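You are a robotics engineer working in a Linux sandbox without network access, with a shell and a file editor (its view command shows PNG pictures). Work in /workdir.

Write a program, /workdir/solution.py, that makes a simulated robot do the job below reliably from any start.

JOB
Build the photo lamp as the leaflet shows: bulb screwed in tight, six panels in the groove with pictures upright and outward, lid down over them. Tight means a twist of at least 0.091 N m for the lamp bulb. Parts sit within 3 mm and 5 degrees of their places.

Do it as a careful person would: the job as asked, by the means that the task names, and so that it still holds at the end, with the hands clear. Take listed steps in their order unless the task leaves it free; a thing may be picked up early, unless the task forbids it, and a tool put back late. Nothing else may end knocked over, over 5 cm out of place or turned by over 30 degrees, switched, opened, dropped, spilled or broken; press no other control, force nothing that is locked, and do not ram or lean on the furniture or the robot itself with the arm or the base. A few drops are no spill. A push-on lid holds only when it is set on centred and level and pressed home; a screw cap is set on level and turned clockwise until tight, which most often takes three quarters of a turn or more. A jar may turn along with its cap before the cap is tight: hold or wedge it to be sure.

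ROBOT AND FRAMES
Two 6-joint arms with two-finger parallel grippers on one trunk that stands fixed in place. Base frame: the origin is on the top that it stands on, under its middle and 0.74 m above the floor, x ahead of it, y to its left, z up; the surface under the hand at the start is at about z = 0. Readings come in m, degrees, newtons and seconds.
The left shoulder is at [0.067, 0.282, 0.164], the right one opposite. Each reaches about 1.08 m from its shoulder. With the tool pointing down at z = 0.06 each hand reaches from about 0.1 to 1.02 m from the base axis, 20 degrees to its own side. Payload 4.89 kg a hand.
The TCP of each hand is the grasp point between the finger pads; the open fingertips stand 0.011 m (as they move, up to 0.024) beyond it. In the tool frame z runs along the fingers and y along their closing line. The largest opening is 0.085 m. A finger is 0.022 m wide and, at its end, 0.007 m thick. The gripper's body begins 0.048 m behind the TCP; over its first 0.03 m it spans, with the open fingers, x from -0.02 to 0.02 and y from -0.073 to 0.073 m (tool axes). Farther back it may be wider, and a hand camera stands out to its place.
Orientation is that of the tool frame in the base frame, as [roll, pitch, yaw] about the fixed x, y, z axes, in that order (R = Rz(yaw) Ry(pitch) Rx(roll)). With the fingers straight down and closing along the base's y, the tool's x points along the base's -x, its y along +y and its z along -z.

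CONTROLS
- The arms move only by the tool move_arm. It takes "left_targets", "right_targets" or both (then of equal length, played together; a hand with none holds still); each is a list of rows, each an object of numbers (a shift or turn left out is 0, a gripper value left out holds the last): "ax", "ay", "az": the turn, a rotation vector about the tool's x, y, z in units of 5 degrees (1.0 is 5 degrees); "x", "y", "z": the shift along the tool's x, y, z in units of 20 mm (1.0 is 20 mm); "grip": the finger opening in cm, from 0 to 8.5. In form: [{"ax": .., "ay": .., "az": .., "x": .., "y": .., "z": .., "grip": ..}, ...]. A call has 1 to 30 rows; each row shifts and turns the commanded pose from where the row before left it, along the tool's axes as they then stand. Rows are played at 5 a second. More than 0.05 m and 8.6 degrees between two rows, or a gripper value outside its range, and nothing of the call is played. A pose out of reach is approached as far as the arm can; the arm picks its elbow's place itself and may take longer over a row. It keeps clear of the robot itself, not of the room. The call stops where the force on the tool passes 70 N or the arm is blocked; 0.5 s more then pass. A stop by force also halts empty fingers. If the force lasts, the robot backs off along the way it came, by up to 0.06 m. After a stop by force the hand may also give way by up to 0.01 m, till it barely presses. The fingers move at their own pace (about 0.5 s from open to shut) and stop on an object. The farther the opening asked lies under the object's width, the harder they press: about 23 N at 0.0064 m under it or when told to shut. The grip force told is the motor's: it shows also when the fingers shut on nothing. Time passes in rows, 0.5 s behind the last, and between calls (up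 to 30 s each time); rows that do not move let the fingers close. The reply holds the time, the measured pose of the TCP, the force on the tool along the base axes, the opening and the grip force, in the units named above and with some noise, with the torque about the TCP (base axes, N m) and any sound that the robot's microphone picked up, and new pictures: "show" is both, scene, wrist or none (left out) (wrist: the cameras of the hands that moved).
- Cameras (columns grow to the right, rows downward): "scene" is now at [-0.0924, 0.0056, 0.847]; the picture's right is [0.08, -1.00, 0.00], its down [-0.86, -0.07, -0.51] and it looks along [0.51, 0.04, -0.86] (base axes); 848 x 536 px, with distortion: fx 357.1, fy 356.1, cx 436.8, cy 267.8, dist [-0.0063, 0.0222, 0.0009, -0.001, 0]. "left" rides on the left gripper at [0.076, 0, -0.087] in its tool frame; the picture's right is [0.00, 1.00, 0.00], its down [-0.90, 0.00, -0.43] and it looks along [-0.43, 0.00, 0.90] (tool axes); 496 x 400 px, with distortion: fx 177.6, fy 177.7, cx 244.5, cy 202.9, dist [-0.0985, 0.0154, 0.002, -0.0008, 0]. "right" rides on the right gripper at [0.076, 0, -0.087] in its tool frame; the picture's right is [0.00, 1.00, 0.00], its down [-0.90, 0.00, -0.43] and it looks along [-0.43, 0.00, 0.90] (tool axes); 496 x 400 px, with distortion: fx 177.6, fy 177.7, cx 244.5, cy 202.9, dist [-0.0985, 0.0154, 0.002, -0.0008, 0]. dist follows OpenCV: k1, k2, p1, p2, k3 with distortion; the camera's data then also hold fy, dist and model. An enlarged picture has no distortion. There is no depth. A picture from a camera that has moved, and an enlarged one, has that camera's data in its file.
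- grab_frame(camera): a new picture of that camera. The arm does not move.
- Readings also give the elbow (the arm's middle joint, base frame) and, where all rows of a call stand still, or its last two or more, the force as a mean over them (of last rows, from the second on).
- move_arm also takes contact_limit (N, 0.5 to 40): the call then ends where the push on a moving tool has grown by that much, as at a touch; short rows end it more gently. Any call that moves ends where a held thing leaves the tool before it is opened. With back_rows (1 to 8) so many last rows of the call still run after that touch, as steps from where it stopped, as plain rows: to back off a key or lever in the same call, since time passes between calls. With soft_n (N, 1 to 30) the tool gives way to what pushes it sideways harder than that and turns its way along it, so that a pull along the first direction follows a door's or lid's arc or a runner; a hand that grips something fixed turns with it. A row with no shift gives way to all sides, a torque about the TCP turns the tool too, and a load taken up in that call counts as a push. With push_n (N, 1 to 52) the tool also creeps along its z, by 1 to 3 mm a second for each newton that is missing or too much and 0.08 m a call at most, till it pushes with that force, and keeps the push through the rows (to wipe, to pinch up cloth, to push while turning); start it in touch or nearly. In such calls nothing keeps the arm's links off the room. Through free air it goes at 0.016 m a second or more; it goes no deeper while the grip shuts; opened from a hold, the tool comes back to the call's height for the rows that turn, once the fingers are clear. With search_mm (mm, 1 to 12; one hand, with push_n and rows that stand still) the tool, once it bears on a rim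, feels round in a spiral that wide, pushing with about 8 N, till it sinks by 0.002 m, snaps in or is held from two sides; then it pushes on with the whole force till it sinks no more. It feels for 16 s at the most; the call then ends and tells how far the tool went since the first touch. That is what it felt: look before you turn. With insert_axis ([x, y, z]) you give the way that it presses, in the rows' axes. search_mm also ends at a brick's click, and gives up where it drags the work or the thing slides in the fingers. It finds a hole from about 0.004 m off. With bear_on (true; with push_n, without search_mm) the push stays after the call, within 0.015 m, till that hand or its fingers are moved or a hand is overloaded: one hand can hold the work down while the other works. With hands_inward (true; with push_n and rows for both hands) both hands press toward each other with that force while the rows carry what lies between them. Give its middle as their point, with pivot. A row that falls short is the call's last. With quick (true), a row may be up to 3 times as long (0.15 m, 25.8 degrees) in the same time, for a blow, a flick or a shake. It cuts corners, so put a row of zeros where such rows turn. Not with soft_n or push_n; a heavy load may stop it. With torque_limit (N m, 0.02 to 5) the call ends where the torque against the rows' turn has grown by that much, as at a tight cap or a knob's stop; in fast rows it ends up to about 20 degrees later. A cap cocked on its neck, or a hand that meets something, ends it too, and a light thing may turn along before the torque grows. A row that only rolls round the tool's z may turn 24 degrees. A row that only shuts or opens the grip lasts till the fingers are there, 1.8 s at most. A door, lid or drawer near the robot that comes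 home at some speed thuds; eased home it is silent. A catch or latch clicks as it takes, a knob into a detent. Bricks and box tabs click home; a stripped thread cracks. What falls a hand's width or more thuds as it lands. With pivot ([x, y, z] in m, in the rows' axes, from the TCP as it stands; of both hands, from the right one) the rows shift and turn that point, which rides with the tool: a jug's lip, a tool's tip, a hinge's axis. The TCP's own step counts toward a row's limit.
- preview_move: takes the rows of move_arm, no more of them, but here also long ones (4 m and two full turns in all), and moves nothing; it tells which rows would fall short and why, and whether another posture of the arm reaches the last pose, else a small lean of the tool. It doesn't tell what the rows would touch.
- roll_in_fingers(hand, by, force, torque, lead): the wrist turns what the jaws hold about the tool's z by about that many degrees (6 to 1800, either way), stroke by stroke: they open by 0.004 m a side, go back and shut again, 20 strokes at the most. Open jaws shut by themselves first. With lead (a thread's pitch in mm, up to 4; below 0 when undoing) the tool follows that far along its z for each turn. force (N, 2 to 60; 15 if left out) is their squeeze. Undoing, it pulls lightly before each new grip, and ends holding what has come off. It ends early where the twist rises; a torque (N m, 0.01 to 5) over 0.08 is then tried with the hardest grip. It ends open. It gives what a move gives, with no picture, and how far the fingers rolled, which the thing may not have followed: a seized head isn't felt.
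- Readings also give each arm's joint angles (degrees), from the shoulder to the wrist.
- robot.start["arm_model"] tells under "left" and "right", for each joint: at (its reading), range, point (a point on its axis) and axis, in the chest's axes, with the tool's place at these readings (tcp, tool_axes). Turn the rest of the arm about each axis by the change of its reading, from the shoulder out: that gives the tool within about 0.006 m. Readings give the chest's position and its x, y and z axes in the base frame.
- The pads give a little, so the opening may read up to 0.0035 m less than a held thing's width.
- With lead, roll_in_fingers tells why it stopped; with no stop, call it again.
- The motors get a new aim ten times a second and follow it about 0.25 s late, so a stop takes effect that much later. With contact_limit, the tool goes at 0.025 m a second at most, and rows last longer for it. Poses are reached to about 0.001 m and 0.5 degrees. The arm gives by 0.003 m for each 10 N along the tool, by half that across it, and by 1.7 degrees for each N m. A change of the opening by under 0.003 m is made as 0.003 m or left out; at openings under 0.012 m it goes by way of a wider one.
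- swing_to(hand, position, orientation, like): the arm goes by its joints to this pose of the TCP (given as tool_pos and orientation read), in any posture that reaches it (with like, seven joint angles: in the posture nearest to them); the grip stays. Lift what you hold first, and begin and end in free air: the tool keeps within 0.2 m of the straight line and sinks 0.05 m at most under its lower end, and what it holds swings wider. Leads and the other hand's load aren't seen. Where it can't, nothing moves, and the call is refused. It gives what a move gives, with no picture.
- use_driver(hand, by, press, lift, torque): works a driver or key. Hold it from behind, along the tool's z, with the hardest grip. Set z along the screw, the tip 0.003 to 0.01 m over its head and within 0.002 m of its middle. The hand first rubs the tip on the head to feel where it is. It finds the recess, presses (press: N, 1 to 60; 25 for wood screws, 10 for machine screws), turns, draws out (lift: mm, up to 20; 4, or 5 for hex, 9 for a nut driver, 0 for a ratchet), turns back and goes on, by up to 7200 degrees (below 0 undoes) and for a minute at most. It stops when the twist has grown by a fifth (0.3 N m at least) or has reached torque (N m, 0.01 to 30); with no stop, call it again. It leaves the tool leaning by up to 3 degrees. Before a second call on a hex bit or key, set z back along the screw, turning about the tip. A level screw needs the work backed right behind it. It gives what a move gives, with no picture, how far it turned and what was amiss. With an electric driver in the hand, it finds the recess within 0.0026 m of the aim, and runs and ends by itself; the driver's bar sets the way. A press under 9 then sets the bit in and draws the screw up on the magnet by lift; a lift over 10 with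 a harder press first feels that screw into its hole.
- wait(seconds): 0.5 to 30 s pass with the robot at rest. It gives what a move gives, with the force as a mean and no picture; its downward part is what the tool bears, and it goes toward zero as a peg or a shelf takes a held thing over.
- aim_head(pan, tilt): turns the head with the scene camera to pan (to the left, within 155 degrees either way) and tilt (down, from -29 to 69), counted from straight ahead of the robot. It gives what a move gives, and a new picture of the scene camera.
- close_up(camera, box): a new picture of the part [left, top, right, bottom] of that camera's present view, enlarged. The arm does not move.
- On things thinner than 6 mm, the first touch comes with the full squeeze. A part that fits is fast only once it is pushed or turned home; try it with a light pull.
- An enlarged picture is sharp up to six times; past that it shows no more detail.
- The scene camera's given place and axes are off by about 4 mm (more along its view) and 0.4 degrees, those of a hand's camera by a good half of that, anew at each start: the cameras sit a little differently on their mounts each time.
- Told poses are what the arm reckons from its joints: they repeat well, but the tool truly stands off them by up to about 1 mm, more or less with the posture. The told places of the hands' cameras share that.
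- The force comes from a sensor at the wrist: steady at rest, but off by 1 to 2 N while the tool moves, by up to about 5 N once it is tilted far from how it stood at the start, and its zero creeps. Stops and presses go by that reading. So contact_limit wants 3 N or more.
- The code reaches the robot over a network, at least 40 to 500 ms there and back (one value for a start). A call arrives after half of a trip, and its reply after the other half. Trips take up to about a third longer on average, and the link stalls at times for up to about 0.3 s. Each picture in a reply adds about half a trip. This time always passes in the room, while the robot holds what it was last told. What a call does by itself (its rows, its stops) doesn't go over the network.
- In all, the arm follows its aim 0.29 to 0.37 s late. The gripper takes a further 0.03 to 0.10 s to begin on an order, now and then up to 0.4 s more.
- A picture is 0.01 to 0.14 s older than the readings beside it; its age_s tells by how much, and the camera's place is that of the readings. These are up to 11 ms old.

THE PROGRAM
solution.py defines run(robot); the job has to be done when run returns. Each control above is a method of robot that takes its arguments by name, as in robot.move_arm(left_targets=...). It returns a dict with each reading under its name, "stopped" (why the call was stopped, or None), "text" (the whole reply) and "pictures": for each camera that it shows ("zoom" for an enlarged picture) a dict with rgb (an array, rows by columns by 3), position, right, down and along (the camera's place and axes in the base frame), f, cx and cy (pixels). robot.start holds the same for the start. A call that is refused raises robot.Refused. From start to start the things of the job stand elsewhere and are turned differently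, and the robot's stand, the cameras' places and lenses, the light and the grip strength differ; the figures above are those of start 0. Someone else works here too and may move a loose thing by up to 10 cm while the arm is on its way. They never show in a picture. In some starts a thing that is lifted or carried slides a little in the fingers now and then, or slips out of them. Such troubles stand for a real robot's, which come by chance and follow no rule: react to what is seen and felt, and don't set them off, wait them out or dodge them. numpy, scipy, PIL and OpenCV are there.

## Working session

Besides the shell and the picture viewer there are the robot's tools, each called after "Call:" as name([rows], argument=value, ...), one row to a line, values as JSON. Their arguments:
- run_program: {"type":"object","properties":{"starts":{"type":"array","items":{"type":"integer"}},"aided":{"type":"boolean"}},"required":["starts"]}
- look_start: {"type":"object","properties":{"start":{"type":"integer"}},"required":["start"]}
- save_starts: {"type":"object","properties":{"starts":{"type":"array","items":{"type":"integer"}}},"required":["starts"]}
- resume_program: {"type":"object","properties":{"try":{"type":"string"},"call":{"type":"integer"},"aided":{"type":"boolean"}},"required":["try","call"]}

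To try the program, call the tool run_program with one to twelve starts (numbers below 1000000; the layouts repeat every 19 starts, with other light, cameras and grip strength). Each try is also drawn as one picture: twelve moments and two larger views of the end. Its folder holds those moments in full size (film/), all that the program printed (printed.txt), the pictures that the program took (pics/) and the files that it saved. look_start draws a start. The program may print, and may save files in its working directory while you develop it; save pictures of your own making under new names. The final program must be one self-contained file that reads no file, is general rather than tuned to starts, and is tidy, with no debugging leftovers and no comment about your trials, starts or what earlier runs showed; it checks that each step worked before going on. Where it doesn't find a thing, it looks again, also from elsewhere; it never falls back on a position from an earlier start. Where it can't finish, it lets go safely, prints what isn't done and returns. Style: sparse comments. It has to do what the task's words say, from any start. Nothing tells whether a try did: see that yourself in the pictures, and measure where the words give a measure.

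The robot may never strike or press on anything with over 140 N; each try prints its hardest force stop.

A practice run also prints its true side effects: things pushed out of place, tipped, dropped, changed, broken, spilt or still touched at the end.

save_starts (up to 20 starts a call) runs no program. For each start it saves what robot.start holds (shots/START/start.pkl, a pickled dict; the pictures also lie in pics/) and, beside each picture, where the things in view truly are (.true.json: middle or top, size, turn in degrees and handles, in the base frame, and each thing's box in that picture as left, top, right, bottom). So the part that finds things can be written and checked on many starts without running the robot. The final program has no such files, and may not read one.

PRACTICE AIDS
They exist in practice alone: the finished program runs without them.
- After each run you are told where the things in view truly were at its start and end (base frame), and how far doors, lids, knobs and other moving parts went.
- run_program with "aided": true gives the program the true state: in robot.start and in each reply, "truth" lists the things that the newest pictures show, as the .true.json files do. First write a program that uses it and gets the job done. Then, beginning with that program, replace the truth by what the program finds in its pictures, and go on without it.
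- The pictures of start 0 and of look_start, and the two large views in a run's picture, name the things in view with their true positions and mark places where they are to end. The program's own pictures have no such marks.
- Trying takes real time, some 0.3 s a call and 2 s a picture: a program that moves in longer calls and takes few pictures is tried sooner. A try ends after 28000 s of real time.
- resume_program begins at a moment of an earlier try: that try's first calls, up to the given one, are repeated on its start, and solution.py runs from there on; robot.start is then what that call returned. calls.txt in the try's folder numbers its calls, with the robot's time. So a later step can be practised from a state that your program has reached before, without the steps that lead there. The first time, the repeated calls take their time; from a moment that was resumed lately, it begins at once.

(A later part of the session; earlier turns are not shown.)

```bash
cd /workdir && wc -l src/*.py && cat build.sh full.py
```

```text
  321 src/10_core.py
  256 src/20_arm.py
  347 src/30_see.py
  222 src/40_bench.py
  242 src/50_bulb.py
  196 src/60_panels.py
  112 src/70_lid.py
   66 src/80_run.py
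   42 src/90_dev.py
 1804 total
#!/bin/bash
# build.sh exp.py [state.pkl]
cd /workdir; cat src/[1-8]*.py src/90_dev.py > solution.py
if [ -n "$2" ]; then python - "$2" >> solution.py <<'P'
import sys,pickle,base64,zlib
d,arms,n=pickle.load(open(sys.argv[1],'rb'))
for a in arms.values(): a['lens']['rgb']=a['lens']['rgb']*0
print('BLOB=',base64.b64encode(zlib.compress(pickle.dumps((d,arms,n)))))
P
fi
cat $1 >> solution.py; python -m py_compile solution.py
_run,_next=run,next_step
def next_step(bench):
    NOW['b']=bench;r=_next(bench);checkpoint(bench,r[1]);return r
_back=draw_back
def draw_back(bench):
    print('FAIL',' '.join(l.strip().split(', in ')[-1] for l in traceback.format_exc().split('\n') if ', in ' in l))
    for a in (bench.left,bench.right):
        with suppress(Trouble): bench.look(a)
    _back(bench)
def run(robot):
    robot=Counted(robot)
    if 'BLOB' in globals():
        b=restore(robot,BLOB);globals()['Bench']=lambda r:b
    try: _run(robot)
    except Exception: print('CRASH',traceback.format_exc()[-1500:])
```

```bash
cd /workdir && cat src/10_core.py src/20_arm.py
```

```text
"""Builds the photo lamp: bulb, six panels, lid."""
import copy
from collections import Counter
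from contextlib import suppress
from itertools import product

import cv2
import numpy as np
from scipy.ndimage import gaussian_filter1d, map_coordinates
from scipy.optimize import least_squares
from scipy.spatial.distance import cdist
from scipy.spatial.transform import Rotation

# Sizes of the parts, in metres. Hexagons are given by their apothem.
PLATE, PLATE_Z, RIM = 0.0535, 0.024, 0.0646
GROOVE, GROOVE_Z = 0.0559, 0.012
SOCKET_Z = 0.040
PANEL = np.array([0.0590, 0.004, 0.090])
BOARD_Z, HOLDER_Z = 0.009, 0.023
HOLDERS = [np.array([x, y, 0.0]) for y in (-0.05, 0.05) for x in (0.055, 0.0, -0.055)]
BULB_R, BULB_LENGTH, COLLAR, DOME, PITCH = 0.013, 0.066, 0.018, 0.053, 0.0028
BULB_HOME = 0.027
LID_TOP, KNOB_TOP, KNOB_R = 0.012, 0.034, 0.0125

X, Y, Z = np.eye(3)


class Trouble(Exception):
    """A step did not work."""


class Slipped(Trouble):
    """A held thing has left the fingers."""


# ---------------------------------------------------------------- geometry

def unit(v):
    return v / np.linalg.norm(v, axis=-1, keepdims=True)


def turn(vector):
    return Rotation.from_rotvec(vector, degrees=True).as_matrix()


def turn_of(R):
    return Rotation.from_matrix(R).as_rotvec(degrees=True)


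def pose(p=(0, 0, 0), R=np.eye(3)):
    T = np.eye(4)
    T[:3, :3], T[:3, 3] = R, p
    return T


def flat(x, y, yaw, z=0.0):
    return pose([x, y, z], turn(yaw * Z))


def nudge(T, step):
    """T shifted (m) and turned (degrees) in its own axes."""
    return T @ pose(step[:3], turn(step[3:6]))


def shifted(T, d):
    return pose(d) @ T


def backed(T, distance):
    return T @ pose(-distance * Z)


def apply(T, P):
    return np.asarray(P) @ T[:3, :3].T + T[:3, 3]


def inv(T):
    return np.linalg.inv(T)


def heading(v):
    return np.degrees(np.arctan2(v[1], v[0]))


def angle(a, b):
    return np.degrees(np.arccos(np.clip(unit(a) @ unit(b), -1, 1)))


def wrap(a, period=360.0):
    return (a + period / 2) % period - period / 2


def gap(A, B):
    """Distance and angle between two poses."""
    return np.linalg.norm(A[:3, 3] - B[:3, 3]), np.linalg.norm(turn_of(A[:3, :3].T @ B[:3, :3]))


def downward(p, yaw):
    """Tool pose with the fingers down; the camera is on the side opposite to the heading yaw."""
    return pose(p, turn(yaw * Z) @ np.diag([-1.0, 1.0, -1.0]))


def corners(low, high):
    return np.array([[x, y, z] for x in (low[0], high[0]) for y in (low[1], high[1]) for z in (low[2], high[2])])


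def segment(a, b, count, margin=0.08):
    """Points and tangents along a straight edge."""
    a, b = np.asarray(a, float), np.asarray(b, float)
    s = np.linspace(margin, 1 - margin, count)[:, None]
    return np.c_[a + s * (b - a), np.tile(unit(b - a), (count, 1))]


def hexagon(apothem, z):
    a = np.radians(60 * np.arange(6))
    return np.c_[np.cos(a), np.sin(a), 0 * a] * apothem / np.cos(np.pi / 6) + z * Z


def outline(points, count):
    return np.vstack([segment(a, b, count) for a, b in zip(points, np.roll(points, -1, 0))])


def circle(radius, z, count):
    a = np.linspace(0, 2 * np.pi, count, endpoint=False)
    return np.c_[radius * np.cos(a), radius * np.sin(a), z + 0 * a, -np.sin(a), np.cos(a), 0 * a]


def rectangle(a, b, z):
    return np.array([[a, b, z], [-a, b, z], [-a, -b, z], [a, -b, z]])


def grid(*ranges):
    return np.stack(np.meshgrid(*ranges, indexing="ij"), -1).reshape(-1, len(ranges))


def steps(limit, step):
    count = int(round(limit / step))
    return step * np.arange(-count, count + 1)


def placed(T, edges):
    return np.c_[apply(T, edges[:, :3]), edges[:, 3:6] @ T[:3, :3].T]


def beads(a, b, radius):
    """Balls (x, y, z, radius) along a line."""
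    a, b = np.asarray(a, float), np.asarray(b, float)
    s = np.linspace(0, 1, int(np.linalg.norm(b - a) / max(0.7 * radius, 0.012)) + 2)[:, None]
    return np.c_[a + s * (b - a), np.full(len(s), radius)]


def carried(T, balls):
    return np.c_[apply(T, balls[:, :3]), balls[:, 3]]


def distances(balls, others):
    """For each of the others, the gap to the nearest ball."""
    return (cdist(balls[:, :3], others[:, :3]) - balls[:, 3:]).min(0) - others[:, 3]


# ---------------------------------------------------------------- pictures

def brightness(rgb):
    return np.log(rgb.mean(-1) + 8)


def darkness(rgb):
    return -brightness(rgb)


def whiteness(rgb):
    return np.log(rgb[..., 2] + 8)


def woodiness(rgb):
    return np.log((rgb[..., 0] + 8) / (rgb[..., 2] + 8))


def slopes(image, blur, knee):
    """The gradient, with lengths that level off at 1 beyond `knee`."""
    image = cv2.GaussianBlur(image.astype(np.float32), (0, 0), blur)
    g = np.dstack([cv2.Sobel(image, cv2.CV_32F, 1, 0), cv2.Sobel(image, cv2.CV_32F, 0, 1)]) / 8
    return g / (np.linalg.norm(g, axis=2, keepdims=True) + knee)


class View:
    """A picture with its camera. The hulls of the hand (`own`) and of things (`hidden`) cover what lies behind them."""

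    def __init__(self, picture, mount=np.zeros(6)):
        self.rgb = np.asarray(picture["rgb"], np.float32)
        self.size = np.array(self.rgb.shape[1::-1])
        axes = np.c_[picture["right"], picture["down"], picture["along"]]
        self.told = pose(picture["position"], Rotation.from_matrix(axes).as_matrix())
        self.focal = np.array([picture["f"], picture.get("fy", picture["f"])])
        self.centre = np.array([picture["cx"], picture["cy"]])
        self.dist = picture.get("dist")
        self.own, self.hidden = [], []
        self.remount(mount)

    def remount(self, mount):
        self.T = nudge(self.told, mount)
        self.eye = self.T[:3, 3]

    def through(self, channel):
        """The same view in one channel."""
        view = copy.copy(self)
        view.rgb = 100 * channel(cv2.GaussianBlur(self.rgb, (0, 0), 0.7))[..., None]
        return view

    def pixels(self, P):
        c = (np.asarray(P) - self.eye) @ self.T[:3, :3]
        xy = c[..., :2] / np.maximum(c[..., 2:], 1e-3)
        if self.dist is not None:
            k1, k2, p1, p2, k3 = self.dist
            xy = np.clip(xy, -3, 3)
            x, y = xy[..., 0], xy[..., 1]
            r = x * x + y * y
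            g = 1 + r * (k1 + r * (k2 + r * k3))
            xy = np.stack([x * g + 2 * p1 * x * y + p2 * (r + 2 * x * x),
                           y * g + 2 * p2 * x * y + p1 * (r + 2 * y * y)], -1)
        return xy * self.focal + self.centre

    def cover(self, hulls):
        mask = np.zeros(self.rgb.shape[:2], np.uint8)
        for hull in hulls:
            uv = np.clip(self.pixels(hull), -8000, 8000).round().astype(np.int32)
            cv2.fillConvexPoly(mask, cv2.convexHull(uv), 1)
        return mask

    def free(self):
        mask = cv2.dilate(self.cover(self.own + self.hidden), np.ones((5, 5), np.uint8)) == 0
        mask[:3], mask[-3:], mask[:, :3], mask[:, -3:] = False, False, False, False
        return mask

    def sees(self, P):
        uv = np.clip(self.pixels(P).round(), 0, self.size - 1).astype(int)
        return self.free()[uv[..., 1], uv[..., 0]]

    def sample(self, uv, image=None):
        image = self.rgb if image is None else image
        at = [uv[..., 1], uv[..., 0]]
        return np.stack([map_coordinates(image[..., k], at, order=1, mode="nearest")
                         for k in range(image.shape[2])], -1)

    def colours(self, P):
        return self.sample(self.pixels(P))

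    def plan(self, middle, half, step):
        """The level plane through `middle` seen from above: colours, visibility and places."""
        a, b = (np.arange(-h, h + step / 2, step) for h in np.broadcast_to(half, 2))
        P = np.stack(np.broadcast_arrays(a[None, :], b[:, None], 0.0), -1) + middle
        uv = self.pixels(P).astype(np.float32)
        scale = step * self.focal[0] / np.linalg.norm(middle - self.eye)
        image = cv2.GaussianBlur(self.rgb, (0, 0), max(0.4 * scale, 0.5))
        return cv2.remap(image, uv[..., 0], uv[..., 1], cv2.INTER_LINEAR, borderMode=cv2.BORDER_REPLICATE), self.sees(P), P

    def best_shift(self, shapes, shifts, channel, blur):
        """Tries each wire shape at each shift on the gradient of a channel: (score, shape's index, shift)."""
        field = slopes(channel(self.rgb), blur, 0.03 / blur) * self.free()[..., None]
        best = (-1.0, 0, shifts[0])
        for k, edges in enumerate(shapes):
            P = edges[None, :, :3] + shifts[:, None]
            uv = self.pixels(P)
            along = unit(self.pixels(P + 1e-4 * edges[:, 3:6]) - uv + 1e-9)
            u, v = np.moveaxis(np.clip(uv.round(), 0, self.size - 1).astype(int), -1, 0)
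            score = (field[v, u, 0] * along[..., 1] - field[v, u, 1] * along[..., 0]).mean(1)
            if score.max() > best[0]:
                best = (score.max(), k, shifts[score.argmax()])
        return best

    def edges(self, edges, signs, reach):
        """Finds the strongest edge across each model edge point, within `reach` pixels.

        Sign 1 wants the side left of the tangent brighter, -1 darker, 0 takes any change of colour."""
        uv = self.pixels(edges[:, :3])
        along = unit(self.pixels(edges[:, :3] + 1e-4 * edges[:, 3:6]) - uv + 1e-9)
        across = np.c_[along[:, 1], -along[:, 0]]
        s = np.arange(-reach - 2, reach + 2.01, 0.5)
        line = uv[:, None] + s[None, :, None] * across[:, None]
        profile = sum(self.sample(line + k * along[:, None]) for k in (-1.5, 0, 1.5)) / 3
        slope = 2 * gaussian_filter1d(profile, 1.8, axis=1, order=1, mode="nearest")
        signs = np.broadcast_to(signs, len(edges))[:, None]
        strength = np.where(signs == 0, np.sqrt((slope ** 2).mean(2)), signs * slope.mean(2))
        k = (strength[:, 4:-4] * (1 - 0.4 * (s[4:-4] / reach) ** 2)).argmax(1) + 4
        rows = np.arange(len(k))
        a, b, c = strength[rows, k - 1], strength[rows, k], strength[rows, k + 1]
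        offset = s[k] + 0.5 * np.clip(0.5 * (a - c) / np.minimum(a - 2 * b + c, -1e-6), -1, 1)
        seen = self.sees(edges[:, :3])
        found = seen & (b > 0.8 + 0.015 * profile[rows, k].mean(1))
        return uv + offset[:, None] * across, across, found, seen


class Fit:
    """Least squares of a wire model on the edges of some views.

    model(x, view) gives edge points with tangents, and their signs; `slack` is how far x may stray from zero."""

    def __init__(self, views, model, slack, reaches=(8, 4, 2)):
        slack = np.asarray(slack, float)
        scaled = np.zeros(len(slack))
        for reach in reaches:
            hits = [view.edges(*model(scaled * slack, view), reach) for view in views]

            def misses(s):
                return [((view.pixels(model(s * slack, view)[0][:, :3]) - uv) * across).sum(1)[found]
                        for view, (uv, across, found, _) in zip(views, hits)]

            def residuals(s):
                r = np.concatenate(misses(s)) / (0.2 * reach)
                return np.r_[np.sign(r) * np.sqrt(np.log1p(r * r)), s]

            scaled = least_squares(residuals, scaled, max_nfev=15, ftol=1e-4).x
        self.x = scaled * slack
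        self.seen = [hit[3] for hit in hits]
        self.good = [hit[2].copy() for hit in hits]
        for good, miss in zip(self.good, misses(scaled)):
            good[good] = np.abs(miss) < 1.0
        self.count = sum(good.sum() for good in self.good)
        self.share = self.count / max(sum(seen.sum() for seen in self.seen), 1)


# ---------------------------------------------------------------- arms

CAMERA = pose([0.0757, 0, -0.087], turn(-25.48 * Y) @ turn(90 * Z))

HAND = np.vstack([beads(-0.242 * Z, -0.10 * Z, 0.045), beads([0, -0.054, -0.066], [0, 0.054, -0.066], 0.022),
                  beads([0.04, 0, -0.11], [0.078, 0, -0.09], 0.028)])
FINGERS = beads([0, -0.04, -0.005], [0, 0.04, -0.005], 0.025)
LINK_RADII = 0.06, 0.065, 0.05, 0.05, 0.05
FARTHEST = 0.61


def fingertip(width):
    """How far the fingertips stand beyond the TCP."""
    return 0.0245 - 0.0135 * (width / 0.085) ** 2


def finger_hulls(width):
    """Convex pieces of the gripper, in tool axes."""
    tip, half = fingertip(width), width / 2
    pieces = [corners([-0.02, -0.073, -0.078], [0.02, 0.073, -0.048])]
    for side in (1, -1):
        pad = corners([-0.012, half, tip - 0.04], [0.012, half + 0.009, tip + 0.001])
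        link = np.vstack([corners([-0.016, half + 0.005, tip - 0.04], [0.016, half + 0.022, tip - 0.018]),
                          corners([-0.02, 0.012, -0.07], [0.02, 0.05 + 0.6 * half, -0.05])])
        pieces += [pad * [1, side, 1], link * [1, side, 1]]
    return pieces


def route(A, B, spin=0.0, step=0.04, swing=8.0):
    """Poses on the straight way from A to B, with `spin` more degrees about the tool's z."""
    normal = np.cross(A[:3, 2], B[:3, 2])
    lean = angle(A[:3, 2], B[:3, 2]) * unit(normal + 1e-12)
    roll = heading((turn(lean) @ A[:3, :3]).T @ B[:3, 0]) + spin
    shift = B[:3, 3] - A[:3, 3]
    count = int(np.ceil(max(np.linalg.norm(shift) / step, np.hypot(np.linalg.norm(lean), roll) / swing, 1) - 1e-9))
    return [pose(A[:3, 3] + s * shift, turn(s * lean) @ A[:3, :3] @ turn(s * roll * Z))
            for s in np.arange(1, count + 1) / count]


def rows_of(start, poses):
    rows = []
    for A, B in zip([start] + poses, poses):
        D = inv(A) @ B
        values = np.r_[D[:3, 3] / 0.02, turn_of(D[:3, :3]) / 5]
        rows.append(dict(zip(("x", "y", "z", "ax", "ay", "az"), map(float, values))))
    return rows


class Arm:
    def __init__(self, robot, name, readings):
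        self.robot, self.name, self.readings = robot, name, readings
        self.side = 1 if name == "left" else -1
        chest = np.array(readings["chest position"])
        self.root = chest + robot.start["arm_model"][name]["point"][0]
        self.lens = robot.start["pictures"][name]
        self.mount = np.zeros(6)
        self.calibrated = False
        self.load = self.held = self.thickness = None
        self.refused = []
        self.bias = np.eye(4)
        self.aim = self.tool

    def read(self, what):
        return self.readings[f"{self.name}_{what}"]

    @property
    def tool(self):
        """The told pose, corrected so that it agrees with the hand's last picture."""
        R = Rotation.from_euler("xyz", self.read("orientation"), degrees=True).as_matrix()
        return self.bias @ pose(self.read("tool_pos"), R)

    @property
    def width(self):
        return self.read("grip_width")

    def solve(self, T):
        """Joint angles (base, shoulder, elbow, pitch, bend, roll) and link points for a tool pose, or None."""
        mirror = np.array([1, -self.side, 1])
        z, x = T[:3, 2] * mirror, T[:3, 0] * mirror
        wrist = (T[:3, 3] - self.root) * mirror - 0.242 * z
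        radius = np.hypot(*wrist[:2])
        if radius < 0.14:
            return None
        base = heading(wrist) - np.degrees(np.arcsin(0.134 / radius))
        ahead, inward = turn(base * Z).T[:2]
        link = unit(np.cross(z, inward))
        hub = wrist - 0.1 * link - 0.127 * inward
        length = np.hypot(hub @ ahead, hub[2])
        if not 0.13 < length < 0.81:
            return None
        elbow = np.degrees(np.arccos((length ** 2 - 0.425 ** 2 - 0.392 ** 2) / (2 * 0.425 * 0.392)))
        lift = np.arctan2(hub @ ahead, hub[2]) - np.arccos((length ** 2 + 0.425 ** 2 - 0.392 ** 2) / (2 * 0.425 * length))
        pitch = np.degrees(lift) + elbow + 90 - np.degrees(np.arctan2(link @ ahead, link[2]))
        roll = np.degrees(np.arctan2(np.cross(-link, x) @ z, -link @ x))
        joints = np.array([base, np.degrees(lift), elbow, wrap(pitch - 100) + 100, angle(z, inward), roll])
        knee = 0.425 * (np.sin(lift) * ahead + np.cos(lift) * Z)
        points = np.array([0.138 * inward, knee + 0.138 * inward, knee, hub, wrist - 0.1 * link, wrist])
        return joints, points * mirror + self.root

    def body(self, T):
        """Balls that fill the arm and the hand, without the fingers."""
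        solution = self.solve(T)
        if solution is None:
            return carried(T, HAND)
        points = solution[1]
        links = [beads(a, b, radius) for a, b, radius in zip(points, points[1:], LINK_RADII)]
        return np.vstack([beads(self.root, 1.15 * points[0] - 0.15 * self.root, 0.075), *links, carried(T, HAND)])

    def self_room(self, T, extra):
        """How far the hand and its load are from the zone that the controller keeps clear round the shoulder."""
        solution = self.solve(T)
        if solution is None:
            return 0.0
        shoulder, elbow = solution[1][:2]
        zone = np.vstack([beads(self.root * [1, 1, 0], self.root, 0.08), beads(shoulder, elbow, 0.082),
                          beads(self.root, 1.15 * shoulder - 0.15 * self.root, 0.08)])
        return distances(carried(T, np.vstack([HAND, FINGERS, extra])), zone).min()

    def room(self, T, obstacles, extra=np.zeros((0, 4))):
        """Distances to each obstacle, the arm's own shoulder, the bench and the wall; `extra` balls ride with the tool."""
        balls = np.vstack([self.body(T), carried(T, extra)])
        x, _, z, radius = balls.T
        return np.r_[distances(balls, obstacles), self.self_room(T, extra), (z - radius).min(), FARTHEST - (x + radius).max()]

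    def reaches(self, T, spare=0.0):
        solution = self.solve(T)
        low, high = np.array([[-165, -92, 8, -60, 15, -172], [165, 108, 159, 268, 165, 172]])
        if any(np.all(np.less(gap(T, bad), (0.02, 8))) for bad in self.refused):
            return False
        return solution is not None and bool(np.all((solution[0] > low + spare) & (solution[0] < high - spare)))

    def can_follow(self, start, poses):
        if not all(self.reaches(T) for T in poses):
            return False
        solutions = [solution[0] for solution in map(self.solve, [start] + poses) if solution]
        return len(solutions) < 2 or np.abs(np.diff(solutions, axis=0)).max() < 60

    def way(self, stops, **pace):
        """Poses through these stops that keep the joints in range, or None."""
        poses = []
        for A, B in zip(stops, stops[1:]):
            if len(stops) > 2 and np.allclose(A, B):
                continue
            legs = (route(A, B, spin, **pace) for spin in (0, 360, -360))
            leg = next((leg for leg in legs if self.can_follow(A, leg)), None)
            if leg is None:
                return None
            poses += leg
        return poses

    def send(self, rows, **options):
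        try:
            self.readings.update(self.robot.move_arm(**{self.name + "_targets": rows}, **options))
        except self.robot.Refused as refusal:
            raise Trouble(f"the robot refused a move: {refusal}") from None
        return self.readings["stopped"]

    def check_hold(self):
        if self.load is not None and self.width < 0.6 * self.thickness:
            name, self.load = self.load, None
            raise Slipped(f"the {name} slipped out of the fingers")

    def follow(self, poses, grip=None, **options):
        """Plays the poses; returns why the arm stopped, or None."""
        for k in range(0, len(poses), 30):
            part = poses[k:k + 30]
            rows = rows_of(self.aim, part)
            if grip is not None and k == 0:
                rows[0]["grip"] = 100 * grip
            stopped = self.send(rows, **options)
            short = not stopped and "out of reach" in self.readings["text"] and gap(self.tool, part[-1])[0] > 0.004
            self.aim = self.tool if stopped or short else part[-1]
            self.check_hold()
            if short:
                self.refused.append(part[-1])
                raise Trouble(f"the {self.name} arm fell short of its aim")
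            if stopped:
                return stopped
        return None

    def play(self, poses, grip=None):
        stopped = self.follow(poses, grip)
        if stopped:
            raise Trouble(stopped)

    def move(self, goal, grip=None, step=0.02):
        self.play(route(self.aim, goal, step=step), grip)

    def rebase(self):
        """In free air the tool is where it was told to be."""
        if gap(self.tool, self.aim)[0] > 0.002:
            self.aim = self.tool

    def settle(self, goal, step=0.02):
        """Moves to the goal, allowing for how far the tool now stands off its aim."""
        self.move(goal @ inv(self.tool) @ self.aim, step=step)

    def feel(self, goal, force=5.0, step=0.004):
        """Settles at the goal unless it touches something on the way; tells whether it did."""
        before = np.array(self.read("wrist_force"))
        stopped = self.follow(route(self.aim, goal @ inv(self.tool) @ self.aim, step=step), contact_limit=force)
        return stopped is not None or np.linalg.norm(self.read("wrist_force") - before) > 0.7 * force

    def search(self):
        """Presses down lightly and feels round for an opening."""
        self.send([{}] * 3, push_n=6, search_mm=3, insert_axis=[float(v) for v in -self.aim[2, :3]])
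        self.aim = self.tool
        self.check_hold()

    def grip(self, width):
        self.send([{"grip": 100 * width}])

    def close_on(self, name, T, width):
        """Shuts the fingers on a thing at T that should be this wide."""
        self.grip(0.0)
        if abs(self.width - width) > max(0.002, 0.15 * width):
            self.grip(min(width + 0.014, 0.085))
            raise Trouble(f"the fingers missed the {name}")
        self.load, self.held, self.thickness = name, inv(self.tool) @ T, width

    def let_go(self, opening):
        self.load = None
        self.grip(opening)

    @property
    def thing(self):
        """The pose of what the fingers hold."""
        return self.tool @ self.held

    def slides(self):
        """Where it would be, had it slid towards the fingertips."""
        return [shifted(self.thing, d * self.tool[:3, 2]) for d in (0, 0.005, 0.01, 0.015)]

    def look(self, points=None):
        """A picture of the hand's camera: whole, or enlarged so that it holds these points."""
        self.readings.update(self.robot.wait(seconds=0.5))
        self.check_hold()
        if points is None:
            picture = self.robot.grab_frame(camera=self.name)["pictures"][self.name]
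        else:
            lens = View(self.lens)
            lens.told = self.tool @ CAMERA
            lens.remount(self.mount)
            uv = lens.pixels(points)
            low, high = np.clip([uv.min(0) - 4, uv.max(0) + 4], 0, lens.size)
            half = np.maximum((high - low) / 2, [42, 34])
            middle = np.clip((low + high) / 2, half, lens.size - half)
            box = [int(v) for v in np.r_[middle - half, middle + half]]
            picture = self.robot.close_up(camera=self.name, box=box)["pictures"]["zoom"]
        view = View(picture, self.mount)
        correction = view.told @ inv(CAMERA) @ inv(self.tool)
        self.bias, self.aim = correction @ self.bias, correction @ self.aim
        view.own = [apply(self.tool, hull) for hull in finger_hulls(self.width)]
        return view
```

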